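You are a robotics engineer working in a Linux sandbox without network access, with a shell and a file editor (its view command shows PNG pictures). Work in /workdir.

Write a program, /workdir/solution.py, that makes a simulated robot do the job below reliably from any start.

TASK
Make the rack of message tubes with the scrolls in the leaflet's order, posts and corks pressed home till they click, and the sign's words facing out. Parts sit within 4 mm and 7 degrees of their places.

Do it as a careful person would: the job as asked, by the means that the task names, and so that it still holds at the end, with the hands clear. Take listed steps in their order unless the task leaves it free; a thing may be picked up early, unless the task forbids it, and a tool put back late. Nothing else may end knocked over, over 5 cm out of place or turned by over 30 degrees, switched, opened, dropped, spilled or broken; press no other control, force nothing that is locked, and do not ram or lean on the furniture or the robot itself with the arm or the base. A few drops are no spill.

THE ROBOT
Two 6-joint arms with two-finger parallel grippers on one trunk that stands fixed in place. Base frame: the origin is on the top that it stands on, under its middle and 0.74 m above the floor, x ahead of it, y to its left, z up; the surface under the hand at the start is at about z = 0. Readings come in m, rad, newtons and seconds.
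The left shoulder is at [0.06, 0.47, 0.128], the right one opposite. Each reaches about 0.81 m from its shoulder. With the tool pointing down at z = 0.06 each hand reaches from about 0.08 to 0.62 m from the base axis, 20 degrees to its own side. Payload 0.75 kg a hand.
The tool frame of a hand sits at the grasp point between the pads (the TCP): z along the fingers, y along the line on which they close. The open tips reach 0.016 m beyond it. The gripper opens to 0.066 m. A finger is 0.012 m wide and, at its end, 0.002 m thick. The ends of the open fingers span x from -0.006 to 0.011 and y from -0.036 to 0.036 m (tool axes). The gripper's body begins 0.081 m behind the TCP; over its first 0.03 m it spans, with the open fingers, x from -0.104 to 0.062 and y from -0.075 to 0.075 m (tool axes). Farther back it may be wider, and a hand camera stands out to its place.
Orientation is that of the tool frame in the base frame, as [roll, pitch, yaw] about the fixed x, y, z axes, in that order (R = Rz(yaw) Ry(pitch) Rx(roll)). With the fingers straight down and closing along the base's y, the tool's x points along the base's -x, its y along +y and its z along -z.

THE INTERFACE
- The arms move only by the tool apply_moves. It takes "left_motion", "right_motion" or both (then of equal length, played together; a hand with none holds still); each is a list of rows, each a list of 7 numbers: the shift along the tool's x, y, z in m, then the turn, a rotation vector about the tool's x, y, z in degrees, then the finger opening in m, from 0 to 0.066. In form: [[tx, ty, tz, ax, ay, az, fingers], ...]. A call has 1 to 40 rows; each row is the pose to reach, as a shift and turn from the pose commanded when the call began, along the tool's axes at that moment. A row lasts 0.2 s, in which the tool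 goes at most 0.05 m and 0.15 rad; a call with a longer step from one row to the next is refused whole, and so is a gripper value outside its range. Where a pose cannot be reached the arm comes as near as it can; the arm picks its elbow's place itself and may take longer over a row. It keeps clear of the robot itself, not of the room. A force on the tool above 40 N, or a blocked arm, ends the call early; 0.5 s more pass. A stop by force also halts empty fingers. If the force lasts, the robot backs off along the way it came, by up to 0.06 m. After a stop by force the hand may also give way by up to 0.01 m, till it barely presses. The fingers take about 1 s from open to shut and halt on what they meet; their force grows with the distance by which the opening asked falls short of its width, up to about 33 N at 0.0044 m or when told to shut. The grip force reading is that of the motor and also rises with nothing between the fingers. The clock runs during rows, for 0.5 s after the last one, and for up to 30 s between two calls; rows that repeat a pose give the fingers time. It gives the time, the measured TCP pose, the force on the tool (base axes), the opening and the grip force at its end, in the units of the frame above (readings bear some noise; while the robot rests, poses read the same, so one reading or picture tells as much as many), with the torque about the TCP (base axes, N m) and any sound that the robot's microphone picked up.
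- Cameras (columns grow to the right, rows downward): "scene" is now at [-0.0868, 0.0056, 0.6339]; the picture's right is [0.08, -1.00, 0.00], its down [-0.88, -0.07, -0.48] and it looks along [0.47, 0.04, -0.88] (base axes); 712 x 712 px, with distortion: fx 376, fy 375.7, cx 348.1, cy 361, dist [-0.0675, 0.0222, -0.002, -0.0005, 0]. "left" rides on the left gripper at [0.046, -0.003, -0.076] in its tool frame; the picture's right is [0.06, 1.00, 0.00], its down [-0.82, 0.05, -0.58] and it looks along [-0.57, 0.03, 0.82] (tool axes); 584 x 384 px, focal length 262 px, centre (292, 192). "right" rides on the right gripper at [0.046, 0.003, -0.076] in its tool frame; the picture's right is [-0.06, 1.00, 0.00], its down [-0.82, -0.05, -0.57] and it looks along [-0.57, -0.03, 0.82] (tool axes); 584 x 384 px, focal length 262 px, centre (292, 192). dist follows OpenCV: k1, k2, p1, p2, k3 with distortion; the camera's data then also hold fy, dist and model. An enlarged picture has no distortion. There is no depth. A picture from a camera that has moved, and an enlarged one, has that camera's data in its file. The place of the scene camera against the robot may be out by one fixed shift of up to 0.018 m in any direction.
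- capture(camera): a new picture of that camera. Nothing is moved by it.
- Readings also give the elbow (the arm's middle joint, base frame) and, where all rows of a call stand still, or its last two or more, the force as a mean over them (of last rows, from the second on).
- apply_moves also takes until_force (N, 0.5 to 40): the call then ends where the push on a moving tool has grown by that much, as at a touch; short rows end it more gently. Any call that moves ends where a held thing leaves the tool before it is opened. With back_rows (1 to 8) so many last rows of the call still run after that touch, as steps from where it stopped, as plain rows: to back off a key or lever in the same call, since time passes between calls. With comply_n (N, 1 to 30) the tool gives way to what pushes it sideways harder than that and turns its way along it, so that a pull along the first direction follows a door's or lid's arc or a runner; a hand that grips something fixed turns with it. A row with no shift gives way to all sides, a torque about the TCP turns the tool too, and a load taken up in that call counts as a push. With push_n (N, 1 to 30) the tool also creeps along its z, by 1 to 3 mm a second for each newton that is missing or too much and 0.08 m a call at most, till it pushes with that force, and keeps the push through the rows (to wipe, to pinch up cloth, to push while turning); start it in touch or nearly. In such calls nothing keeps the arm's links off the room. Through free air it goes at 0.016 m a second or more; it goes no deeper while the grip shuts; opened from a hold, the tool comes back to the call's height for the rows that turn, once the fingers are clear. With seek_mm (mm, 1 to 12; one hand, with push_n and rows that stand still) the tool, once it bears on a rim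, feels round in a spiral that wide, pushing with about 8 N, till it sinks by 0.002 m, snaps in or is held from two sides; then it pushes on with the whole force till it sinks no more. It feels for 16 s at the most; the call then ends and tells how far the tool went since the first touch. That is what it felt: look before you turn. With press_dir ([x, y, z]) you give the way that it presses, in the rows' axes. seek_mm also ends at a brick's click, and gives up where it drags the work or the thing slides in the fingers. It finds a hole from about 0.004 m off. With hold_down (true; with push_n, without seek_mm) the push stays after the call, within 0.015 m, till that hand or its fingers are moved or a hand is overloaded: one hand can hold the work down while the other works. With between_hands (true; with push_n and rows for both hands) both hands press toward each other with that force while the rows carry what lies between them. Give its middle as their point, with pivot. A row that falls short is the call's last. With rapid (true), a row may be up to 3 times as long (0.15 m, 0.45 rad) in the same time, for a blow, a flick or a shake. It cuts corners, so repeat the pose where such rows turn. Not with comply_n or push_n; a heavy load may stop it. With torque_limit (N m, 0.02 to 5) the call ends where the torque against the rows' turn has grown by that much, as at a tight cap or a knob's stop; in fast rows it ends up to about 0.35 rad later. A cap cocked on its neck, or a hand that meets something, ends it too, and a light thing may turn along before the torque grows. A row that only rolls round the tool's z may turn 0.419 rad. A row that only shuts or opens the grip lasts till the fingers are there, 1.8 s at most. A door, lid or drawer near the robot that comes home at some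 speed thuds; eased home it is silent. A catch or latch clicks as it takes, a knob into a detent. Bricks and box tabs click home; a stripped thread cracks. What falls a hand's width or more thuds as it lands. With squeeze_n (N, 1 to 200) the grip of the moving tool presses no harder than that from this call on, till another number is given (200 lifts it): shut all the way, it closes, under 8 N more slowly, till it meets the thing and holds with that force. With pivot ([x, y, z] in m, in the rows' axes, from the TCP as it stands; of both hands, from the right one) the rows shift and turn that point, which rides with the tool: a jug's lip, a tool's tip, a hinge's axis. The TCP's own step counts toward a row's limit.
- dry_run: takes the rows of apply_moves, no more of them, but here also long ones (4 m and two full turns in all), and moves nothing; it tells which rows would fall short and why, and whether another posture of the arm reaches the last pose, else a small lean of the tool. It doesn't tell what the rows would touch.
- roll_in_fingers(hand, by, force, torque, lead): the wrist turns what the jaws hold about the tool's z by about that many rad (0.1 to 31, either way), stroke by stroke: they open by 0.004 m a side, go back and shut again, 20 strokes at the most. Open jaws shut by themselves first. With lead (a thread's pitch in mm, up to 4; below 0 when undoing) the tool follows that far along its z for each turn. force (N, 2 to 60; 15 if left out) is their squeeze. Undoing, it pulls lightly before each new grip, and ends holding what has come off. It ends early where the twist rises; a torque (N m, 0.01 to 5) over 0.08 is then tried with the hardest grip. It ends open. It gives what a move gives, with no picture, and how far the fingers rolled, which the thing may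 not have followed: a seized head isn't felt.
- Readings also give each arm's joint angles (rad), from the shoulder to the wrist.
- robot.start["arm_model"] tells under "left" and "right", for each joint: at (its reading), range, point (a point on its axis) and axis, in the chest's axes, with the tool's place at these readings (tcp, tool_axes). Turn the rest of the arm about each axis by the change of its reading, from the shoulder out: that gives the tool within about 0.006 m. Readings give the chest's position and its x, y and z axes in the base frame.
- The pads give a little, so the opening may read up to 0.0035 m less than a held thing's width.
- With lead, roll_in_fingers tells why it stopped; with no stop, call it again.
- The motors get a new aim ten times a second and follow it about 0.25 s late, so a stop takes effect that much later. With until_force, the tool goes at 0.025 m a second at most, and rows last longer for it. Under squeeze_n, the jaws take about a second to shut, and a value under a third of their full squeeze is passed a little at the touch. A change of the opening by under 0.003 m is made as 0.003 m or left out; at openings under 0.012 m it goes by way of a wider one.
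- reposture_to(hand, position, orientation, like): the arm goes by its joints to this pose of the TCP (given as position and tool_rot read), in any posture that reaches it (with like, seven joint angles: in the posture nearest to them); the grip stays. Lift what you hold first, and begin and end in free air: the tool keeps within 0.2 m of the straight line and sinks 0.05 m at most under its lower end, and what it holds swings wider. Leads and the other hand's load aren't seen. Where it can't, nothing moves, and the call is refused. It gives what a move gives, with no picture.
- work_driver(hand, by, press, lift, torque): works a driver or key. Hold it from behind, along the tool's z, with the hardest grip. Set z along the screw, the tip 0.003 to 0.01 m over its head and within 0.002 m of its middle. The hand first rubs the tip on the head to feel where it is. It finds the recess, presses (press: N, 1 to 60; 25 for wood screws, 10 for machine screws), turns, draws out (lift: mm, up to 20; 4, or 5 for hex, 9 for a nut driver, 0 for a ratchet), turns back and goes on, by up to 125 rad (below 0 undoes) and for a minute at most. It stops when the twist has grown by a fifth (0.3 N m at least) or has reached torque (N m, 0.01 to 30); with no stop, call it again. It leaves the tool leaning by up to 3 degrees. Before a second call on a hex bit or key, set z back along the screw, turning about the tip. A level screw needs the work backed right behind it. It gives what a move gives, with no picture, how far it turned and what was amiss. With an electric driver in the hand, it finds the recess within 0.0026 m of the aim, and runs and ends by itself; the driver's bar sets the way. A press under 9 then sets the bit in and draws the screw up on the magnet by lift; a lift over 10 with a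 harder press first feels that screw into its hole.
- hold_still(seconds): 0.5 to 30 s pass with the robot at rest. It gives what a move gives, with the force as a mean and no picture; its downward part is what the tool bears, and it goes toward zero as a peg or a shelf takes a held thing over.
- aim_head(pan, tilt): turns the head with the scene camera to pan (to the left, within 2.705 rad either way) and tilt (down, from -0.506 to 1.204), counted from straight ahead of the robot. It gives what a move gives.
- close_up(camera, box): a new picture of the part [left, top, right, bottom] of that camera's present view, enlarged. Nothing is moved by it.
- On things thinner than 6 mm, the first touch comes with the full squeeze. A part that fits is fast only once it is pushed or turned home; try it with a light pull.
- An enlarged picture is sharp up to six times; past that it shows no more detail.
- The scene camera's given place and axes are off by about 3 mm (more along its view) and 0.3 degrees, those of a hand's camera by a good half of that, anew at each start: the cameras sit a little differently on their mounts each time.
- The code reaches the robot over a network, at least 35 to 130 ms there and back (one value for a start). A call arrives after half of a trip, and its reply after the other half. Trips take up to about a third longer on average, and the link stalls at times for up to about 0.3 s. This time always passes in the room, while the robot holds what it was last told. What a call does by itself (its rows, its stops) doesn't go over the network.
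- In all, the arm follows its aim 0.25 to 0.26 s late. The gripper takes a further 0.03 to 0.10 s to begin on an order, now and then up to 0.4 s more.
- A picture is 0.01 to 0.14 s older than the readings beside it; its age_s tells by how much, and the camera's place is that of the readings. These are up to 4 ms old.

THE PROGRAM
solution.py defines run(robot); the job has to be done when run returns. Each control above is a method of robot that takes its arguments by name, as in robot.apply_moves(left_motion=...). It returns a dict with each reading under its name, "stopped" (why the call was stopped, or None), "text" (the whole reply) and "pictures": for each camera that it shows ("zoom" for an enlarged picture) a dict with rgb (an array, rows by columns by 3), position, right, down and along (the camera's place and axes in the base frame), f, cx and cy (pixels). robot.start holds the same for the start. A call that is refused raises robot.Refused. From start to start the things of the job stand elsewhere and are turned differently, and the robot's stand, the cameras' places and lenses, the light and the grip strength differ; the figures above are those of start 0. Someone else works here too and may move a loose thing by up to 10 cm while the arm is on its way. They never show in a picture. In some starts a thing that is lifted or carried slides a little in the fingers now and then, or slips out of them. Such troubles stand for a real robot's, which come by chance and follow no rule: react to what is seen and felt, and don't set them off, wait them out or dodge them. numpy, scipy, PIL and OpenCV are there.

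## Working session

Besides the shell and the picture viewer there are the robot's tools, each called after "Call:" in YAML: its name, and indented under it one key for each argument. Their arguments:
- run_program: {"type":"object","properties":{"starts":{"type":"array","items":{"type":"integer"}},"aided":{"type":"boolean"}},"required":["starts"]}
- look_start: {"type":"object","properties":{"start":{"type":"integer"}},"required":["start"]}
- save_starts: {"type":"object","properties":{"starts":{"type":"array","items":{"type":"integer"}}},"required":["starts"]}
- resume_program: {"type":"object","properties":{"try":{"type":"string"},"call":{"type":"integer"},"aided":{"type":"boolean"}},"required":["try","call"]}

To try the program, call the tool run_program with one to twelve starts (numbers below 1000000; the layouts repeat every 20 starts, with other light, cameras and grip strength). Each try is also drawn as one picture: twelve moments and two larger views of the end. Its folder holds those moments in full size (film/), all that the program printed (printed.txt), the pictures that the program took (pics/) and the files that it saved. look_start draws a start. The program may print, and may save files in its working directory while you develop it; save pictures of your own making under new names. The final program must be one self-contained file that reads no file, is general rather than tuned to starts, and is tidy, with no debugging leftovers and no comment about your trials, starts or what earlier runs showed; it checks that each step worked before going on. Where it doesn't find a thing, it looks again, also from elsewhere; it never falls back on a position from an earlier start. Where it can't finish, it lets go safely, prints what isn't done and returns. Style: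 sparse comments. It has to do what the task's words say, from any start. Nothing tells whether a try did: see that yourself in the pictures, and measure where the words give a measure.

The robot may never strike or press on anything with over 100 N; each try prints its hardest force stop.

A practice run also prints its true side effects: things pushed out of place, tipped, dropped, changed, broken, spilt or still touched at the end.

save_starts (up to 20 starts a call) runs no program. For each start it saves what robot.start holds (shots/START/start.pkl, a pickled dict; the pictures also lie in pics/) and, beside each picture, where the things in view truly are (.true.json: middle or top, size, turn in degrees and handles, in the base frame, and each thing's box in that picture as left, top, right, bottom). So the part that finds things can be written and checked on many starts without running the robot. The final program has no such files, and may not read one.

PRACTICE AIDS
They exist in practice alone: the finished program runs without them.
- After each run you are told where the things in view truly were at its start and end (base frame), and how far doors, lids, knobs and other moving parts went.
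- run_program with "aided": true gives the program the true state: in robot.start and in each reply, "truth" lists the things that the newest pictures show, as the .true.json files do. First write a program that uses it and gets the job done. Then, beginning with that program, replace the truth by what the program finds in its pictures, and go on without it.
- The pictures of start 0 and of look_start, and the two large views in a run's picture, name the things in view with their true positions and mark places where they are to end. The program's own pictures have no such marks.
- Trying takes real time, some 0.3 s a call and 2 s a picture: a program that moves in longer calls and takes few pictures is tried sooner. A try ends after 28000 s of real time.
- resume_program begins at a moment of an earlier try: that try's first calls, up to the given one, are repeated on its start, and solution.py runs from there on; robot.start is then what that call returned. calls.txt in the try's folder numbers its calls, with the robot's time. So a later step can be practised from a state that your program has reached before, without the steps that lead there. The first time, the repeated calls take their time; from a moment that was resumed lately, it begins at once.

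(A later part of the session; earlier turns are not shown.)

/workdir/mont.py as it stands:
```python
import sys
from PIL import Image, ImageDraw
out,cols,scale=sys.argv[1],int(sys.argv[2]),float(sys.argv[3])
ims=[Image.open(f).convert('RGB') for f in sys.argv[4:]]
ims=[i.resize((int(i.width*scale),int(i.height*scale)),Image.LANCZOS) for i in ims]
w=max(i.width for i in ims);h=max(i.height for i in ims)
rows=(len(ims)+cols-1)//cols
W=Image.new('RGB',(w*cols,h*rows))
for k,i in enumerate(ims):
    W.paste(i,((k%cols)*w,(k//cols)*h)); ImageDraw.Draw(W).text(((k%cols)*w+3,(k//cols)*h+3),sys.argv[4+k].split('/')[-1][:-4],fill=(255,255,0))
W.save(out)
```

```bash
cd /workdir; ls runs/004_start0 runs/004_start0/pics | grep -v json | tr '\n' ' '; cat runs/004_start0/printed.txt
```

```text
runs/004_start0: calls.txt film film.png log.pkl pics printed.txt solution.py  runs/004_start0/pics: 000_left.png 000_right.png 000_scene.png 003_scene.png 007_zoom.png 009_zoom.png 014_zoom.png 016_zoom.png 052_zoom.png 053_zoom.png 054_zoom.png /workdir/runs/004_start0 2
reposture_to 0.61 1.6 [] None [0.3454, 0.0777, 0.2229] [3.128, -0.01, 3.14] [0.941, 0.492, 0.0, 0.883, 0.002, 1.784, 0.939] [-10.5, 14.4, -10.0]
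aim_head 0.42 2.9 [] None [0.3456, 0.0774, 0.2229] [3.129, -0.011, 3.14] [0.941, 0.492, 0.0, 0.883, 0.002, 1.782, 0.939] [4.3, -5.8, 5.3]
capture 1.31 None ['scene'] None None None None None
reposture_to 1.36 6.8 [] None [0.3013, 0.118, 0.1876] [-1.606, 0.681, -2.92] [0.686, 0.009, 0.0, 2.457, -0.777, -1.021, 1.342] [8.2, -10.5, -6.2]
apply_moves 0.35 7.9 [] None [0.3011, 0.1182, 0.1877] [-1.606, 0.681, -2.92] [0.686, 0.009, 0.0, 2.459, -0.777, -1.021, 1.342] [7.4, -9.0, -5.9]
close_up 1.82 None ['zoom'] None None None None None
apply_moves 0.53 9.9 [] None [0.301, 0.1188, 0.1881] [-1.606, 0.677, -2.92] [0.684, 0.007, 0.0, 2.459, -0.78, -1.021, 1.347] [8.5, -8.0, -6.9]
t: 9.9
left_position: [0.301, 0.1188, 0.1881]
left_tool_rot: [-1.606, 0.677, -2.92]
left_ft_force: [8.5, -8.0, -6.9]
left_mean force: [7.62, -7.7, -6.27]
left_wrist_torque: [0.04, 0.05, 0.09]
left_gripper_width: 0.0
left_gripper_force: 23.5
left_joint angles: [0.684, 0.007, 0.0, 2.459, -0.78, -1.021, 1.347]
left_elbow: [0.1078, 0.431, 0.4278]
right_position: [0.2531, -0.4492, 0.2962]
right_tool_rot: [-3.14, -0.014, 3.14]
right_ft_force: [7.1, 2.1, 3.6]
right_mean force: [7.7, 2.11, 4.65]
right_wrist_torque: [0.04, -0.15, -0.04]
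right_gripper_width: 0.0659
right_gripper_force: 0.0
right_joint angles: [0.106, -0.504, 0.0, 1.817, 0.0, 1.845, 0.108]
right_elbow: [-0.0319, -0.4799, 0.419]
left joints allow a turn about the tool's z of: [4.363, -1.571]
chest position: [0.0001, -0.0, 0.1281]
chest axes: [[1.0, 0.0, 0.0], [0.0, 1.0, 0.0], [0.0, 0.0, 1.0]]
head pan, tilt: [0.3, 0.798]
close_up 1.00 None ['zoom'] None None None None None
apply_moves 0.45 11.6 [] None [0.3008, 0.1189, 0.1881] [-1.606, 0.679, -2.92] [0.684, 0.005, 0.0, 2.461, -0.78, -1.021, 1.346] [7.3, -4.6, -6.1]
reposture_to 0.61 13.4 [] None [0.3006, 0.1191, 0.1885] [-1.613, -0.879, -2.867] [0.684, 0.005, 0.0, 2.461, -0.78, -1.025, 2.908] [5.3, -5.3, -4.8]
apply_moves 0.66 14.6 [] None [0.3006, 0.1192, 0.1886] [-1.613, -0.886, -2.868] [0.682, 0.005, 0.0, 2.461, -0.782, -1.025, 2.915] [3.5, -4.1, -4.6]
close_up 1.06 None ['zoom'] None None None None None
apply_moves 0.57 16.6 [] None [0.3004, 0.1192, 0.1884] [-1.612, -0.89, -2.868] [0.682, 0.003, 0.0, 2.461, -0.784, -1.025, 2.918] [2.9, -4.4, -5.6]
close_up 0.98 None ['zoom'] None None None None None
apply_moves 0.41 18.2 [] None [0.3001, 0.1192, 0.1884] [-1.614, -0.89, -2.869] [0.682, 0.003, 0.0, 2.461, -0.785, -1.025, 2.918] [2.7, -4.4, -6.2]
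reposture_to 1.17 21.7 [] None [0.3296, 0.1527, 0.1546] [3.129, -0.009, -3.133] [0.867, 0.222, 0.0, 1.527, 0.0, 1.407, 0.876] [-9.9, 12.0, -5.4]
hold_still 0.85 23.2 [] None [0.3296, 0.1524, 0.1548] [3.129, -0.009, -3.133] [0.867, 0.222, 0.0, 1.525, 0.0, 1.408, 0.876] [-9.4, 10.9, -3.9]
hold_still 0.44 24.8 [] None [0.3297, 0.1522, 0.155] [3.131, -0.009, -3.133] [0.867, 0.223, 0.0, 1.525, 0.0, 1.408, 0.876] [-7.4, 8.7, -3.8]
hold_still 0.46 26.3 [] None [0.3298, 0.1515, 0.1551] [3.131, -0.009, -3.133] [0.867, 0.223, 0.0, 1.524, 0.0, 1.408, 0.876] [-7.2, 9.0, -3.1]
hold_still 0.45 27.8 [] None [0.3298, 0.1514, 0.1552] [3.131, -0.009, -3.133] [0.867, 0.223, 0.0, 1.524, 0.0, 1.408, 0.876] [-5.7, 9.0, -2.9]
apply_moves 0.61 28.6 [] None [0.3298, 0.1513, 0.1552] [3.131, -0.009, -3.135] [0.867, 0.223, 0.0, 1.522, 0.0, 1.408, 0.874] [-1.2, 2.2, 2.1]
apply_moves 0.27 29.3 [] None [0.3298, 0.1513, 0.155] [3.131, -0.009, -3.135] [0.867, 0.223, 0.0, 1.524, 0.0, 1.408, 0.874] [3.2, -4.0, 3.6]
apply_moves 0.27 30.1 [] None [0.3299, 0.1516, 0.1549] [3.129, -0.009, -3.138] [0.867, 0.223, 0.0, 1.524, 0.0, 1.408, 0.871] [4.0, -5.5, 4.2]
apply_moves 0.25 30.8 [] None [0.3299, 0.1529, 0.1542] [3.128, -0.011, -3.138] [0.866, 0.223, 0.0, 1.525, 0.0, 1.408, 0.869] [4.4, -6.2, 2.9]
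apply_moves 0.27 31.6 [] None [0.3295, 0.1541, 0.1527] [3.124, -0.014, -3.138] [0.864, 0.223, 0.0, 1.531, 0.0, 1.408, 0.867] [6.5, -7.8, 3.9]
apply_moves 0.26 32.3 [] None [0.3296, 0.1549, 0.1519] [3.122, -0.016, -3.136] [0.864, 0.223, 0.0, 1.534, 0.0, 1.408, 0.867] [6.6, -8.4, 3.9]
apply_moves 0.24 33.1 [] None [0.3296, 0.1552, 0.1516] [3.122, -0.016, -3.136] [0.862, 0.223, 0.0, 1.536, 0.0, 1.408, 0.867] [0.7, -1.0, 0.2]
apply_moves 0.60 33.8 [] None [0.3296, 0.1552, 0.1516] [3.122, -0.016, -3.136] [0.862, 0.223, 0.0, 1.536, 0.0, 1.408, 0.867] [0.1, -0.7, -0.5]
apply_moves 0.23 34.6 [] None [0.3296, 0.1552, 0.1516] [3.122, -0.016, -3.136] [0.862, 0.223, 0.0, 1.536, 0.0, 1.408, 0.867] [0.4, -0.1, 0.6]
apply_moves 0.23 35.3 [] None [0.3296, 0.1551, 0.1517] [3.122, -0.016, -3.136] [0.862, 0.223, 0.0, 1.534, 0.0, 1.408, 0.867] [-1.9, 4.2, -2.1]
apply_moves 0.24 36.1 [] None [0.3295, 0.1548, 0.1519] [3.122, -0.016, -3.136] [0.864, 0.223, 0.0, 1.534, 0.0, 1.408, 0.867] [-8.0, 10.1, -4.9]
apply_moves 0.26 36.9 [] None [0.33, 0.1527, 0.1542] [3.129, -0.011, -3.136] [0.866, 0.223, 0.0, 1.525, 0.0, 1.408, 0.869] [-9.7, 12.0, -5.6]
apply_moves 0.26 37.6 [] None [0.3292, 0.152, 0.1542] [3.129, -0.011, -3.138] [0.867, 0.223, 0.0, 1.525, 0.0, 1.408, 0.871] [-2.1, 4.3, 0.9]
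apply_moves 0.22 38.4 [] None [0.3292, 0.152, 0.1541] [3.129, -0.011, -3.138] [0.869, 0.225, 0.0, 1.525, 0.0, 1.408, 0.871] [-2.6, 3.8, 2.4]
apply_moves 0.67 39.1 [] None [0.3294, 0.1517, 0.154] [3.131, -0.009, -3.138] [0.869, 0.225, 0.0, 1.525, 0.0, 1.407, 0.871] [-0.5, 1.2, 2.8]
apply_moves 0.25 39.9 [] None [0.3297, 0.1508, 0.154] [3.133, -0.007, -3.138] [0.869, 0.225, 0.0, 1.525, 0.0, 1.403, 0.871] [-0.4, 1.5, 4.3]
apply_moves 0.24 40.6 [] None [0.3298, 0.1508, 0.1533] [3.134, -0.005, -3.138] [0.869, 0.225, 0.0, 1.527, 0.0, 1.4, 0.871] [0.9, -0.8, 5.6]
apply_moves 0.26 41.4 [] None [0.3301, 0.1506, 0.1523] [3.134, -0.005, -3.138] [0.869, 0.225, 0.0, 1.529, 0.0, 1.395, 0.871] [1.7, -2.2, 5.5]
apply_moves 0.25 42.1 [] None [0.33, 0.1506, 0.1521] [3.134, -0.005, -3.138] [0.869, 0.227, 0.0, 1.531, 0.0, 1.395, 0.871] [-3.4, 4.9, 0.2]
apply_moves 0.25 42.9 [] None [0.3299, 0.1508, 0.152] [3.133, -0.007, -3.138] [0.869, 0.227, 0.0, 1.531, 0.0, 1.396, 0.871] [-5.1, 6.2, -1.8]
apply_moves 0.23 43.6 [] None [0.3296, 0.1511, 0.152] [3.131, -0.009, -3.138] [0.869, 0.227, 0.0, 1.529, 0.0, 1.398, 0.871] [-5.1, 6.7, -2.9]
apply_moves 0.75 44.4 [] None [0.3292, 0.1516, 0.1521] [3.129, -0.011, -3.138] [0.869, 0.227, 0.0, 1.529, 0.0, 1.401, 0.871] [-8.6, 11.1, -4.7]
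apply_moves 0.27 45.1 [] None [0.3292, 0.1514, 0.1522] [3.129, -0.011, -3.138] [0.869, 0.227, 0.0, 1.529, 0.0, 1.403, 0.871] [-7.8, 10.3, -4.7]
apply_moves 0.26 45.9 [] None [0.3295, 0.1514, 0.1537] [3.129, -0.011, -3.138] [0.869, 0.227, 0.0, 1.524, 0.0, 1.408, 0.873] [-9.1, 11.6, -5.1]
close_up 0.59 None ['zoom'] None None None None None
(384, 584, 3) 1.92 times; it has an f, cx and cy of its own
close_up 0.42 None ['zoom'] None None None None None
(384, 584, 3) 1.00 times; it has an f, cx and cy of its own
close_up 0.42 None ['zoom'] None None None None None
(384, 584, 3) 1.00 times; it has an f, cx and cy of its own
```

```bash
cd /workdir/runs/004_start0/pics; python3 /workdir/mont.py /workdir/v/a.png 2 0.9 007_zoom.png 009_zoom.png 014_zoom.png 016_zoom.png; python3 /workdir/mont.py /workdir/v/b.png 2 1 052_zoom.png 053_zoom.png
```

```text
(no output)
```

View /workdir/v/a.png

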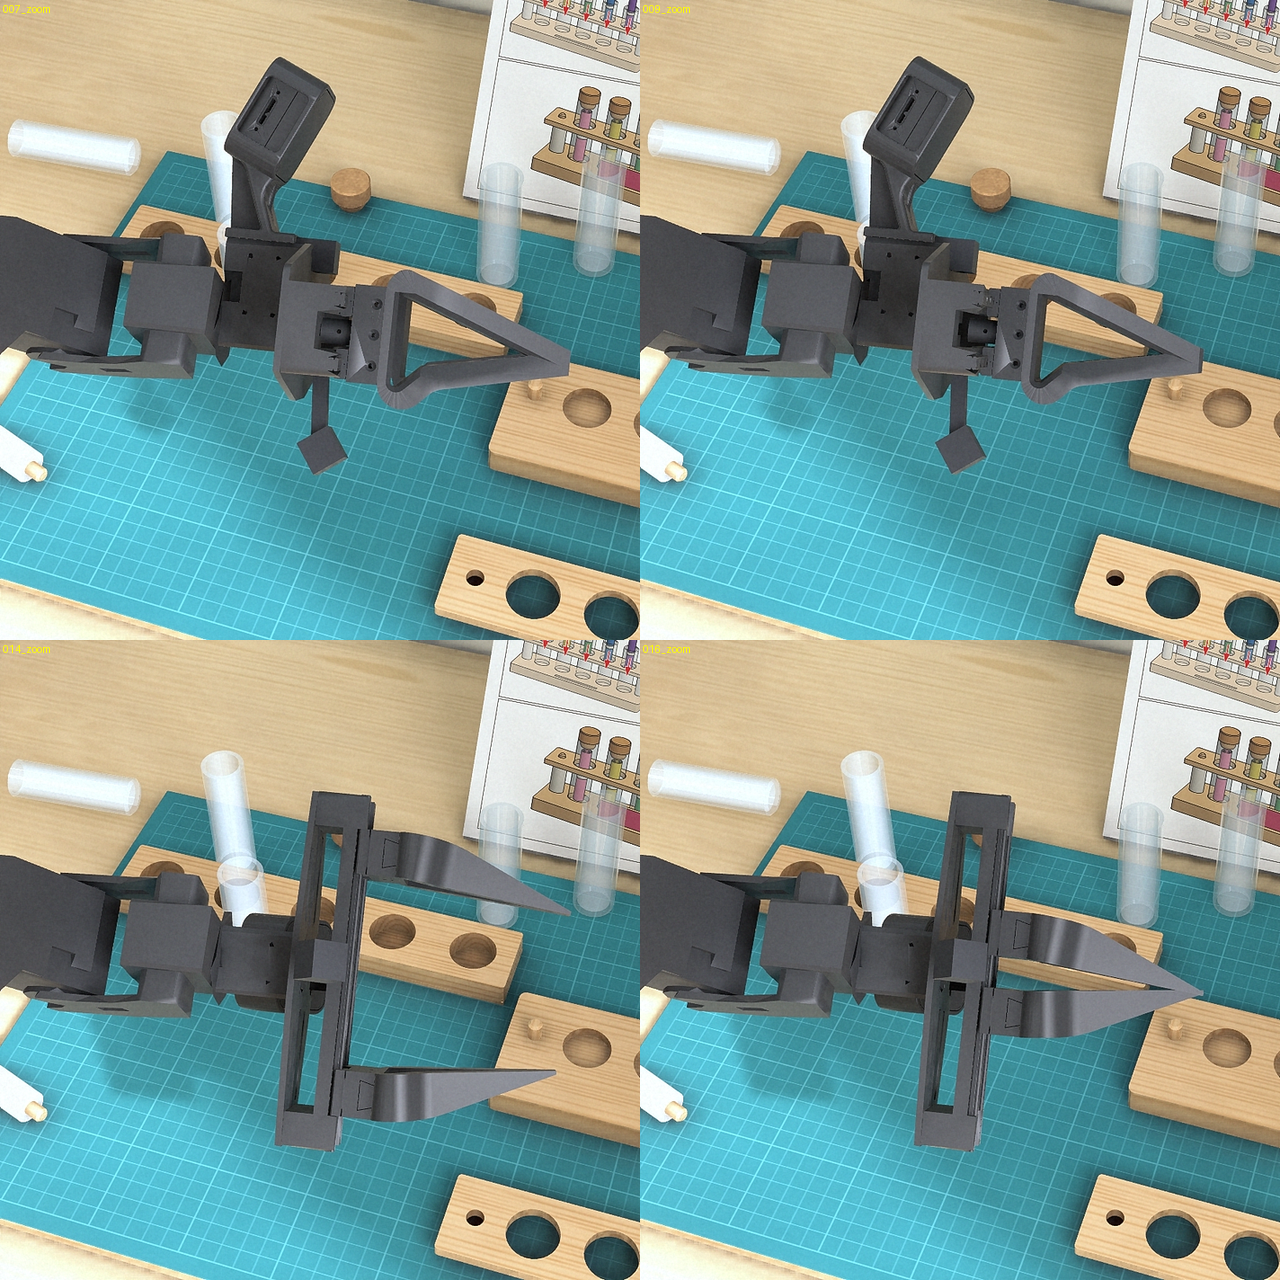

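View /workdir/v/b.png

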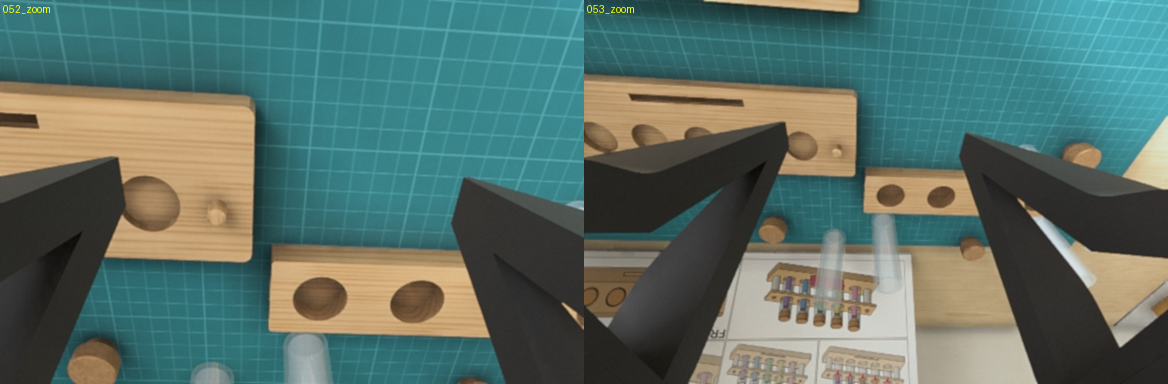

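```bash
cd /workdir; cat > solution.py <<'E'
import numpy as np, pickle, time, os, cv2
from scipy.spatial.transform import Rotation as Rot
def proj(p,P):
    d=np.array(P)-p['position']; z=d@p['along']
    return np.array([d@p['right']/z*p['f']+p['cx'], d@p['down']/z*p['f']+p['cy']])
def pose(az,tilt,roll):
    return (Rot.from_euler('z',az)*Rot.from_euler('y',np.pi-tilt)*Rot.from_euler('z',roll)).as_euler('xyz')
def run(robot):
    log=[]
    def call(n,**k):
        r=getattr(robot,n)(**k)
        log.append((n,k,{a:(b if a!='pictures' else {c:{x:y for x,y in p.items() if x!='rgb'} for c,p in b.items()}) for a,b in r.items() if a!='text'}))
        return r
    def park(h,s): call('reposture_to',hand=h,position=[0.25,s*0.45,0.30],orientation=[np.pi,0,np.pi])
    park('left',1); park('right',-1)
    call('aim_head',pan=0.0,tilt=0.9)
    r=call('capture',camera='scene'); p=r['pictures']['scene']
    def zoom(P,f):
        u,v=proj(p,P); h=356*p['f']/f
        call('close_up',camera='scene',box=[int(u-h),int(v-h),int(u+h),int(v+h)])
    zoom([0.38,0.02,0],500)
    for x in (0.5,0.26):
        for y in (0.34,0.0,-0.34):
            zoom([x,y*(1 if x>0.4 else 0.9),0.02],1500 if x>.4 else 1300)
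    zoom([0.62,-0.01,0.12],1400)
    rng=np.random.default_rng(int(p['rgb'].sum()))
    for h,s in (('left',1),('right',-1)):
        for k in range(10):
            P=np.array([rng.uniform(0.25,0.45),s*rng.uniform(0.0,0.35),rng.uniform(0.155,0.2)])
            az=np.arctan2(P[1]-s*0.47,P[0]-0.06); r=np.hypot(P[1]-s*0.47,P[0]-0.06)
            tilt=rng.uniform(0.4,0.6) if r>0.5 else rng.uniform(0,0.3)*(k%2)
            roll=rng.uniform(-1.2,1.2) if k<5 else rng.uniform(1.6,2.9)*(1 if k<8 else -1)
            try: call('reposture_to',hand=h,position=list(P),orientation=list(pose(az,tilt,roll)))
            except robot.Refused as e: print(e); continue
            call('hold_still',seconds=0.5)
            call('capture',camera=h)
        park(h,s)
    pickle.dump((robot.start['arm_model'],robot.start['truth'],log),open('log.pkl','wb'))
E
```

```text
(no output)
```

Call:
run_program:
  starts: [0,1,2,3,4,5,6,7,8,9]
  aided: true

```text
start 0: the program ran to its end; ended at 65 s after 74 calls; force stops 0; side effects: none; picture: runs/005_start0/film.png
truly, at the start (base frame, m): rack top plate middle [0.27, 0.015, 0.021], turned -90.0 degrees; message tube middle [0.475, 0.343, 0.053], turned 100.0 degrees; pink message scroll middle [0.437, -0.292, 0.046], turned -90.0 degrees; message tube middle [0.507, 0.474, 0.012], turned -176.0 degrees; yellow message scroll middle [0.437, -0.151, 0.046], turned -90.0 degrees; message tube middle [0.396, 0.298, 0.053], turned 178.0 degrees; green message scroll middle [0.437, -0.339, 0.046], turned -90.0 degrees; message tube middle [0.509, 0.118, 0.053], turned 161.0 degrees; blue message scroll middle [0.437, -0.198, 0.046], turned -90.0 degrees; message tube middle [0.481, 0.172, 0.053], turned -111.0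 degrees; purple message scroll middle [0.437, -0.245, 0.046], turned -90.0 degrees; rack sign middle [0.27, -0.225, 0.025], turned -90.0 degrees; rack post middle [0.185, 0.107, 0.011], turned -71.0 degrees; rack post middle [0.27, 0.388, 0.019], turned 162.0 degrees; cork stopper middle [0.389, 0.345, 0.021], turned -18.0 degrees; cork stopper middle [0.514, 0.279, 0.021], turned 39.0 degrees
truly, at the end (base frame, m): rack top plate middle [0.27, 0.015, 0.021], turned -90.0 degrees; message tube middle [0.475, 0.343, 0.053], turned 100.0 degrees; pink message scroll middle [0.437, -0.292, 0.046], turned -90.0 degrees; message tube middle [0.507, 0.474, 0.012], turned -176.0 degrees; yellow message scroll middle [0.437, -0.151, 0.046], turned -90.0 degrees; message tube middle [0.396, 0.298, 0.053], turned 178.0 degrees; green message scroll middle [0.437, -0.339, 0.046], turned -90.0 degrees; message tube middle [0.509, 0.118, 0.053], turned 161.0 degrees; blue message scroll middle [0.437, -0.198, 0.046], turned -90.0 degrees; message tube middle [0.481, 0.172, 0.053], turned -111.0 degrees; purple message scroll middle [0.437, -0.245, 0.046], turned -90.0 degrees; rack sign middle [0.27, -0.225, 0.025], turned -90.0 degrees; rack post middle [0.185, 0.107, 0.011], turned -71.0 degrees; rack post middle [0.27, 0.388, 0.019], turned 162.0 degrees; cork stopper middle [0.389, 0.345, 0.021], turned -18.0 degrees; cork stopper middle [0.514, 0.279, 0.021], turned 39.0 degrees

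start 1: the program ran to its end; ended at 73 s after 74 calls; force stops 0; side effects: none; picture: runs/005_start1/film.png
truly, at the start (base frame, m): rack top plate middle [0.27, 0.015, 0.021], turned -90.0 degrees; message tube middle [0.371, 0.306, 0.053], turned -169.0 degrees; pink message scroll middle [0.437, -0.292, 0.046], turned -90.0 degrees; message tube middle [0.489, 0.397, 0.053], turned 82.0 degrees; yellow message scroll middle [0.437, -0.151, 0.046], turned -90.0 degrees; message tube middle [0.351, 0.247, 0.053], turned 26.0 degrees; green message scroll middle [0.437, -0.339, 0.046], turned -90.0 degrees; message tube middle [0.483, 0.153, 0.053], turned 164.0 degrees; blue message scroll middle [0.437, -0.198, 0.046], turned -90.0 degrees; message tube middle [0.5, 0.091, 0.053], turned 12.0 degrees; purple message scroll middle [0.437, -0.245, 0.046], turned -90.0 degrees; rack sign middle [0.27, -0.225, 0.025], turned -90.0 degrees; rack post middle [0.277, 0.167, 0.019], turned 40.0 degrees; rack post middle [0.268, 0.212, 0.019], turned 153.0 degrees; cork stopper middle [0.501, 0.347, 0.021], turned 47.0 degrees; cork stopper middle [0.351, 0.386, 0.021], turned 54.0 degrees
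truly, at the end (base frame, m): rack top plate middle [0.27, 0.015, 0.021], turned -90.0 degrees; message tube middle [0.371, 0.306, 0.053], turned -169.0 degrees; pink message scroll middle [0.437, -0.292, 0.046], turned -90.0 degrees; message tube middle [0.489, 0.397, 0.053], turned 82.0 degrees; yellow message scroll middle [0.437, -0.151, 0.046], turned -90.0 degrees; message tube middle [0.351, 0.247, 0.053], turned 26.0 degrees; green message scroll middle [0.437, -0.339, 0.046], turned -90.0 degrees; message tube middle [0.483, 0.153, 0.053], turned 164.0 degrees; blue message scroll middle [0.437, -0.198, 0.046], turned -90.0 degrees; message tube middle [0.5, 0.091, 0.053], turned 12.0 degrees; purple message scroll middle [0.437, -0.245, 0.046], turned -90.0 degrees; rack sign middle [0.27, -0.225, 0.025], turned -90.0 degrees; rack post middle [0.277, 0.167, 0.019], turned 40.0 degrees; rack post middle [0.268, 0.212, 0.019], turned 153.0 degrees; cork stopper middle [0.501, 0.347, 0.021], turned 47.0 degrees; cork stopper middle [0.351, 0.386, 0.021], turned 54.0 degrees

start 2: the program ran to its end; ended at 68 s after 74 calls; force stops 0; side effects: none; picture: runs/005_start2/film.png
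truly, at the start (base frame, m): rack top plate middle [0.27, 0.015, 0.021], turned -90.0 degrees; message tube middle [0.393, 0.255, 0.053], turned 24.0 degrees; pink message scroll middle [0.437, -0.292, 0.046], turned -90.0 degrees; message tube middle [0.493, 0.249, 0.053], turned 39.0 degrees; yellow message scroll middle [0.437, -0.151, 0.046], turned -90.0 degrees; message tube middle [0.378, 0.465, 0.012], turned -1.0 degrees; green message scroll middle [0.437, -0.339, 0.046], turned -90.0 degrees; message tube middle [0.497, 0.142, 0.053], turned -62.0 degrees; blue message scroll middle [0.437, -0.198, 0.046], turned -90.0 degrees; message tube middle [0.483, -0.015, 0.053], turned -2.0 degrees; purple message scroll middle [0.437, -0.245, 0.046], turned -90.0 degrees; rack sign middle [0.27, -0.225, 0.025], turned -90.0 degrees; rack post middle [0.217, -0.036, 0.019], turned -6.0 degrees; rack post middle [0.192, 0.015, 0.014], turned -150.0 degrees; cork stopper middle [0.51, 0.402, 0.021], turned 40.0 degrees; cork stopper middle [0.386, 0.334, 0.021], turned 17.0 degrees
truly, at the end (base frame, m): rack top plate middle [0.27, 0.015, 0.021], turned -90.0 degrees; message tube middle [0.393, 0.255, 0.053], turned 24.0 degrees; pink message scroll middle [0.437, -0.292, 0.046], turned -90.0 degrees; message tube middle [0.493, 0.249, 0.053], turned 39.0 degrees; yellow message scroll middle [0.437, -0.151, 0.046], turned -90.0 degrees; message tube middle [0.378, 0.465, 0.012], turned -1.0 degrees; green message scroll middle [0.437, -0.339, 0.046], turned -90.0 degrees; message tube middle [0.497, 0.142, 0.053], turned -62.0 degrees; blue message scroll middle [0.437, -0.198, 0.046], turned -90.0 degrees; message tube middle [0.483, -0.015, 0.053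], turned -2.0 degrees; purple message scroll middle [0.437, -0.245, 0.046], turned -90.0 degrees; rack sign middle [0.27, -0.225, 0.025], turned -90.0 degrees; rack post middle [0.217, -0.036, 0.019], turned -6.0 degrees; rack post middle [0.192, 0.015, 0.014], turned -150.0 degrees; cork stopper middle [0.51, 0.402, 0.021], turned 40.0 degrees; cork stopper middle [0.386, 0.334, 0.021], turned 17.0 degrees

start 3: the program ran to its end; ended at 73 s after 74 calls; force stops 0; side effects: none; picture: runs/005_start3/film.png
truly, at the start (base frame, m): rack top plate middle [0.27, 0.015, 0.021], turned -90.0 degrees; message tube middle [0.491, 0.413, 0.053], turned 81.0 degrees; pink message scroll middle [0.437, -0.292, 0.046], turned -90.0 degrees; message tube middle [0.584, 0.303, 0.012], turned 84.0 degrees; yellow message scroll middle [0.437, -0.151, 0.046], turned -90.0 degrees; message tube middle [0.325, 0.308, 0.053], turned -26.0 degrees; green message scroll middle [0.437, -0.339, 0.046], turned -90.0 degrees; message tube middle [0.49, 0.114, 0.053], turned -2.0 degrees; blue message scroll middle [0.437, -0.198, 0.046], turned -90.0 degrees; message tube middle [0.447, 0.119, 0.053], turned -109.0 degrees; purple message scroll middle [0.437, -0.245, 0.046], turned -90.0 degrees; rack sign middle [0.27, -0.225, 0.025], turned -90.0 degrees; rack post middle [0.214, 0.102, 0.019], turned -5.0 degrees; rack post middle [0.237, 0.319, 0.019], turned -140.0 degrees; cork stopper middle [0.346, 0.376, 0.021], turned -38.0 degrees; cork stopper middle [0.392, 0.29, 0.021], turned 95.0 degrees
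truly, at the end (base frame, m): rack top plate middle [0.27, 0.015, 0.021], turned -90.0 degrees; message tube middle [0.491, 0.413, 0.053], turned 81.0 degrees; pink message scroll middle [0.437, -0.292, 0.046], turned -90.0 degrees; message tube middle [0.584, 0.303, 0.012], turned 84.0 degrees; yellow message scroll middle [0.437, -0.151, 0.046], turned -90.0 degrees; message tube middle [0.325, 0.308, 0.053], turned -26.0 degrees; green message scroll middle [0.437, -0.339, 0.046], turned -90.0 degrees; message tube middle [0.49, 0.114, 0.053], turned -2.0 degrees; blue message scroll middle [0.437, -0.198, 0.046], turned -90.0 degrees; message tube middle [0.447, 0.119, 0.053], turned -109.0 degrees; purple message scroll middle [0.437, -0.245, 0.046], turned -90.0 degrees; rack sign middle [0.27, -0.225, 0.025], turned -90.0 degrees; rack post middle [0.214, 0.102, 0.019], turned -5.0 degrees; rack post middle [0.237, 0.319, 0.019], turned -140.0 degrees; cork stopper middle [0.346, 0.376, 0.021], turned -38.0 degrees; cork stopper middle [0.392, 0.29, 0.021], turned 95.0 degrees

start 4: the program ran to its end; ended at 68 s after 74 calls; force stops 0; side effects: none; picture: runs/005_start4/film.png
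truly, at the start (base frame, m): rack top plate middle [0.27, 0.015, 0.021], turned -90.0 degrees; message tube middle [0.504, 0.314, 0.053], turned 117.0 degrees; pink message scroll middle [0.437, -0.292, 0.046], turned -90.0 degrees; message tube middle [0.507, 0.378, 0.053], turned 131.0 degrees; yellow message scroll middle [0.437, -0.151, 0.046], turned -90.0 degrees; message tube middle [0.371, 0.402, 0.053], turned 47.0 degrees; green message scroll middle [0.437, -0.339, 0.046], turned -90.0 degrees; message tube middle [0.364, 0.181, 0.053], turned 140.0 degrees; blue message scroll middle [0.437, -0.198, 0.046], turned -90.0 degrees; message tube middle [0.452, -0.049, 0.053], turned -169.0 degrees; purple message scroll middle [0.437, -0.245, 0.046], turned -90.0 degrees; rack sign middle [0.27, -0.225, 0.025], turned -90.0 degrees; rack post middle [0.17, 0.212, 0.009], turned 139.0 degrees; rack post middle [0.183, 0.287, 0.009], turned 159.0 degrees; cork stopper middle [0.479, 0.271, 0.021], turned 178.0 degrees; cork stopper middle [0.434, 0.43, 0.013], turned -179.0 degrees
truly, at the end (base frame, m): rack top plate middle [0.27, 0.015, 0.021], turned -90.0 degrees; message tube middle [0.504, 0.314, 0.053], turned 117.0 degrees; pink message scroll middle [0.437, -0.292, 0.046], turned -90.0 degrees; message tube middle [0.507, 0.378, 0.053], turned 131.0 degrees; yellow message scroll middle [0.437, -0.151, 0.046], turned -90.0 degrees; message tube middle [0.371, 0.402, 0.053], turned 47.0 degrees; green message scroll middle [0.437, -0.339, 0.046], turned -90.0 degrees; message tube middle [0.364, 0.181, 0.053], turned 140.0 degrees; blue message scroll middle [0.437, -0.198, 0.046], turned -90.0 degrees; message tube middle [0.452, -0.049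, 0.053], turned -169.0 degrees; purple message scroll middle [0.437, -0.245, 0.046], turned -90.0 degrees; rack sign middle [0.27, -0.225, 0.025], turned -90.0 degrees; rack post middle [0.17, 0.212, 0.009], turned 139.0 degrees; rack post middle [0.183, 0.287, 0.009], turned 159.0 degrees; cork stopper middle [0.479, 0.271, 0.021], turned 178.0 degrees; cork stopper middle [0.434, 0.43, 0.013], turned -179.0 degrees

start 5: the program ran to its end; ended at 76 s after 74 calls; force stops 0; side effects: none; picture: runs/005_start5/film.png
truly, at the start (base frame, m): rack top plate middle [0.27, 0.015, 0.021], turned -90.0 degrees; message tube middle [0.383, 0.396, 0.053], turned 10.0 degrees; pink message scroll middle [0.437, -0.292, 0.046], turned -90.0 degrees; message tube middle [0.33, 0.369, 0.053], turned 66.0 degrees; yellow message scroll middle [0.437, -0.151, 0.046], turned -90.0 degrees; message tube middle [0.575, 0.407, 0.012], turned 90.0 degrees; green message scroll middle [0.437, -0.339, 0.046], turned -90.0 degrees; message tube middle [0.51, 0.091, 0.053], turned -80.0 degrees; blue message scroll middle [0.437, -0.198, 0.046], turned -90.0 degrees; message tube middle [0.503, 0.008, 0.053], turned 88.0 degrees; purple message scroll middle [0.437, -0.245, 0.046], turned -90.0 degrees; rack sign middle [0.27, -0.225, 0.025], turned -90.0 degrees; rack post middle [0.187, 0.238, 0.011], turned 122.0 degrees; rack post middle [0.224, 0.317, 0.019], turned 138.0 degrees; cork stopper middle [0.353, 0.259, 0.021], turned 105.0 degrees; cork stopper middle [0.394, 0.329, 0.021], turned 35.0 degrees
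truly, at the end (base frame, m): rack top plate middle [0.27, 0.015, 0.021], turned -90.0 degrees; message tube middle [0.383, 0.396, 0.053], turned 10.0 degrees; pink message scroll middle [0.437, -0.292, 0.046], turned -90.0 degrees; message tube middle [0.33, 0.369, 0.053], turned 66.0 degrees; yellow message scroll middle [0.437, -0.151, 0.046], turned -90.0 degrees; message tube middle [0.575, 0.407, 0.012], turned 90.0 degrees; green message scroll middle [0.437, -0.339, 0.046], turned -90.0 degrees; message tube middle [0.51, 0.091, 0.053], turned -80.0 degrees; blue message scroll middle [0.437, -0.198, 0.046], turned -90.0 degrees; message tube middle [0.503, 0.008, 0.053], turned 88.0 degrees; purple message scroll middle [0.437, -0.245, 0.046], turned -90.0 degrees; rack sign middle [0.27, -0.225, 0.025], turned -90.0 degrees; rack post middle [0.187, 0.238, 0.011], turned 122.0 degrees; rack post middle [0.224, 0.317, 0.019], turned 138.0 degrees; cork stopper middle [0.353, 0.259, 0.021], turned 105.0 degrees; cork stopper middle [0.394, 0.329, 0.021], turned 35.0 degrees

start 6: the program ran to its end; ended at 69 s after 74 calls; force stops 0; side effects: none; picture: runs/005_start6/film.png
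truly, at the start (base frame, m): rack top plate middle [0.27, 0.015, 0.021], turned -90.0 degrees; message tube middle [0.336, 0.277, 0.053], turned -102.0 degrees; pink message scroll middle [0.437, -0.292, 0.046], turned -90.0 degrees; message tube middle [0.412, 0.465, 0.012], turned -5.0 degrees; yellow message scroll middle [0.437, -0.151, 0.046], turned -90.0 degrees; message tube middle [0.519, 0.317, 0.053], turned -158.0 degrees; green message scroll middle [0.437, -0.339, 0.046], turned -90.0 degrees; message tube middle [0.493, 0.193, 0.053], turned -62.0 degrees; blue message scroll middle [0.437, -0.198, 0.046], turned -90.0 degrees; message tube middle [0.458, -0.016, 0.053], turned 51.0 degrees; purple message scroll middle [0.437, -0.245, 0.046], turned -90.0 degrees; rack sign middle [0.27, -0.225, 0.025], turned -90.0 degrees; rack post middle [0.184, -0.057, 0.009], turned -178.0 degrees; rack post middle [0.179, 0.008, 0.009], turned 44.0 degrees; cork stopper middle [0.508, 0.264, 0.021], turned -102.0 degrees; cork stopper middle [0.337, 0.432, 0.013], turned -180.0 degrees
truly, at the end (base frame, m): rack top plate middle [0.27, 0.015, 0.021], turned -90.0 degrees; message tube middle [0.336, 0.277, 0.053], turned -102.0 degrees; pink message scroll middle [0.437, -0.292, 0.046], turned -90.0 degrees; message tube middle [0.412, 0.465, 0.012], turned -5.0 degrees; yellow message scroll middle [0.437, -0.151, 0.046], turned -90.0 degrees; message tube middle [0.519, 0.317, 0.053], turned -158.0 degrees; green message scroll middle [0.437, -0.339, 0.046], turned -90.0 degrees; message tube middle [0.493, 0.193, 0.053], turned -62.0 degrees; blue message scroll middle [0.437, -0.198, 0.046], turned -90.0 degrees; message tube middle [0.458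, -0.016, 0.053], turned 51.0 degrees; purple message scroll middle [0.437, -0.245, 0.046], turned -90.0 degrees; rack sign middle [0.27, -0.225, 0.025], turned -90.0 degrees; rack post middle [0.184, -0.057, 0.009], turned -178.0 degrees; rack post middle [0.179, 0.008, 0.009], turned 44.0 degrees; cork stopper middle [0.508, 0.264, 0.021], turned -102.0 degrees; cork stopper middle [0.337, 0.432, 0.013], turned -180.0 degrees

start 7: the program ran to its end; ended at 72 s after 74 calls; force stops 0; side effects: none; picture: runs/005_start7/film.png
truly, at the start (base frame, m): rack top plate middle [0.27, 0.015, 0.021], turned -90.0 degrees; message tube middle [0.339, 0.27, 0.053], turned -133.0 degrees; pink message scroll middle [0.437, -0.292, 0.046], turned -90.0 degrees; message tube middle [0.52, 0.361, 0.053], turned -80.0 degrees; yellow message scroll middle [0.437, -0.151, 0.046], turned -90.0 degrees; message tube middle [0.316, 0.362, 0.053], turned -112.0 degrees; green message scroll middle [0.437, -0.339, 0.046], turned -90.0 degrees; message tube middle [0.437, 0.225, 0.056], turned -90.0 degrees; blue message scroll middle [0.437, -0.198, 0.046], turned -90.0 degrees; message tube middle [0.502, -0.125, 0.053], turned -70.0 degrees; purple message scroll middle [0.437, -0.245, 0.046], turned -90.0 degrees; rack sign middle [0.27, -0.225, 0.025], turned -90.0 degrees; rack post middle [0.25, 0.367, 0.019], turned -153.0 degrees; rack post middle [0.2, 0.294, 0.017], turned 146.0 degrees; cork stopper middle [0.476, 0.279, 0.021], turned 155.0 degrees; cork stopper middle [0.567, 0.274, 0.011], turned 63.0 degrees
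truly, at the end (base frame, m): rack top plate middle [0.27, 0.015, 0.021], turned -90.0 degrees; message tube middle [0.339, 0.27, 0.053], turned -133.0 degrees; pink message scroll middle [0.437, -0.292, 0.046], turned -90.0 degrees; message tube middle [0.52, 0.361, 0.053], turned -80.0 degrees; yellow message scroll middle [0.437, -0.151, 0.046], turned -90.0 degrees; message tube middle [0.316, 0.362, 0.053], turned -112.0 degrees; green message scroll middle [0.437, -0.339, 0.046], turned -90.0 degrees; message tube middle [0.437, 0.225, 0.056], turned -90.0 degrees; blue message scroll middle [0.437, -0.198, 0.046], turned -90.0 degrees; message tube middle [0.502, -0.125, 0.053], turned -70.0 degrees; purple message scroll middle [0.437, -0.245, 0.046], turned -90.0 degrees; rack sign middle [0.27, -0.225, 0.025], turned -90.0 degrees; rack post middle [0.25, 0.367, 0.019], turned -153.0 degrees; rack post middle [0.2, 0.294, 0.017], turned 146.0 degrees; cork stopper middle [0.476, 0.279, 0.021], turned 155.0 degrees; cork stopper middle [0.567, 0.274, 0.011], turned 63.0 degrees

start 8: the program ran to its end; ended at 73 s after 74 calls; force stops 0; side effects: none; picture: runs/005_start8/film.png
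truly, at the start (base frame, m): rack top plate middle [0.27, 0.015, 0.021], turned -90.0 degrees; message tube middle [0.364, 0.299, 0.053], turned -152.0 degrees; pink message scroll middle [0.437, -0.292, 0.046], turned -90.0 degrees; message tube middle [0.492, 0.341, 0.053], turned -101.0 degrees; yellow message scroll middle [0.437, -0.151, 0.046], turned -90.0 degrees; message tube middle [0.382, 0.466, 0.012], turned -6.0 degrees; green message scroll middle [0.437, -0.339, 0.046], turned -90.0 degrees; message tube middle [0.487, 0.138, 0.053], turned 112.0 degrees; blue message scroll middle [0.437, -0.198, 0.046], turned -90.0 degrees; message tube middle [0.492, -0.129, 0.053], turned 9.0 degrees; purple message scroll middle [0.437, -0.245, 0.046], turned -90.0 degrees; rack sign middle [0.27, -0.225, 0.025], turned -90.0 degrees; rack post middle [0.311, 0.176, 0.019], turned 49.0 degrees; rack post middle [0.282, 0.368, 0.019], turned -82.0 degrees; cork stopper middle [0.503, 0.395, 0.021], turned 39.0 degrees; cork stopper middle [0.504, 0.246, 0.021], turned 19.0 degrees
truly, at the end (base frame, m): rack top plate middle [0.27, 0.015, 0.021], turned -90.0 degrees; message tube middle [0.364, 0.299, 0.053], turned -152.0 degrees; pink message scroll middle [0.437, -0.292, 0.046], turned -90.0 degrees; message tube middle [0.492, 0.341, 0.053], turned -101.0 degrees; yellow message scroll middle [0.437, -0.151, 0.046], turned -90.0 degrees; message tube middle [0.382, 0.466, 0.012], turned -6.0 degrees; green message scroll middle [0.437, -0.339, 0.046], turned -90.0 degrees; message tube middle [0.487, 0.138, 0.053], turned 112.0 degrees; blue message scroll middle [0.437, -0.198, 0.046], turned -90.0 degrees; message tube middle [0.492, -0.129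, 0.053], turned 9.0 degrees; purple message scroll middle [0.437, -0.245, 0.046], turned -90.0 degrees; rack sign middle [0.27, -0.225, 0.025], turned -90.0 degrees; rack post middle [0.311, 0.176, 0.019], turned 49.0 degrees; rack post middle [0.282, 0.368, 0.019], turned -82.0 degrees; cork stopper middle [0.503, 0.395, 0.021], turned 39.0 degrees; cork stopper middle [0.504, 0.246, 0.021], turned 19.0 degrees

start 9: the program ran to its end; ended at 69 s after 74 calls; force stops 0; side effects: none; picture: runs/005_start9/film.png
truly, at the start (base frame, m): rack top plate middle [0.27, 0.015, 0.021], turned -90.0 degrees; message tube middle [0.577, 0.259, 0.012], turned -95.0 degrees; pink message scroll middle [0.437, -0.292, 0.046], turned -90.0 degrees; message tube middle [0.32, 0.429, 0.043], turned -52.0 degrees; yellow message scroll middle [0.437, -0.151, 0.046], turned -90.0 degrees; message tube middle [0.583, 0.329, 0.012], turned 90.0 degrees; green message scroll middle [0.437, -0.339, 0.046], turned -90.0 degrees; message tube middle [0.508, 0.199, 0.053], turned 150.0 degrees; blue message scroll middle [0.437, -0.198, 0.046], turned -90.0 degrees; message tube middle [0.398, 0.204, 0.053], turned 42.0 degrees; purple message scroll middle [0.437, -0.245, 0.046], turned -90.0 degrees; rack sign middle [0.27, -0.225, 0.025], turned -90.0 degrees; rack post middle [0.167, 0.254, 0.009], turned 170.0 degrees; rack post middle [0.258, 0.315, 0.019], turned 58.0 degrees; cork stopper middle [0.363, 0.317, 0.021], turned 38.0 degrees; cork stopper middle [0.325, 0.271, 0.021], turned 105.0 degrees
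truly, at the end (base frame, m): rack top plate middle [0.27, 0.015, 0.021], turned -90.0 degrees; message tube middle [0.577, 0.259, 0.012], turned -95.0 degrees; pink message scroll middle [0.437, -0.292, 0.046], turned -90.0 degrees; message tube middle [0.32, 0.429, 0.043], turned -52.0 degrees; yellow message scroll middle [0.437, -0.151, 0.046], turned -90.0 degrees; message tube middle [0.583, 0.329, 0.012], turned 90.0 degrees; green message scroll middle [0.437, -0.339, 0.046], turned -90.0 degrees; message tube middle [0.508, 0.199, 0.053], turned 150.0 degrees; blue message scroll middle [0.437, -0.198, 0.046], turned -90.0 degrees; message tube middle [0.398, 0.204, 0.053], turned 42.0 degrees; purple message scroll middle [0.437, -0.245, 0.046], turned -90.0 degrees; rack sign middle [0.27, -0.225, 0.025], turned -90.0 degrees; rack post middle [0.167, 0.254, 0.009], turned 170.0 degrees; rack post middle [0.258, 0.315, 0.019], turned 58.0 degrees; cork stopper middle [0.363, 0.317, 0.021], turned 38.0 degrees; cork stopper middle [0.325, 0.271, 0.021], turned 105.0 degrees
```

```bash
ls /workdir/runs
```

```text
002_start1
003_start0
004_start0
005_start0
005_start1
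005_start2
005_start3
005_start4
005_start5
005_start6
005_start7
005_start8
005_start9
```

```bash
cd /workdir; ls runs/005_start0/pics | grep png | tr '\n' ' '; python3 mont.py v/a.png 5 0.5 runs/005_start?/pics/012_zoom.png;  python3 mont.py v/b.png 4 0.6 runs/005_start[0-7]/pics/006_zoom.png
```

```text
000_left.png 000_right.png 000_scene.png 004_scene.png 005_zoom.png 006_zoom.png 007_zoom.png 008_zoom.png 009_zoom.png 010_zoom.png 011_zoom.png 012_zoom.png 015_left.png 019_left.png 022_left.png 025_left.png 029_left.png 032_left.png 036_left.png 039_left.png 043_left.png 046_left.png 051_right.png 055_right.png 058_right.png 061_right.png 065_right.png 068_right.png 072_right.png 075_right.png 079_right.png 082_right.png 
```

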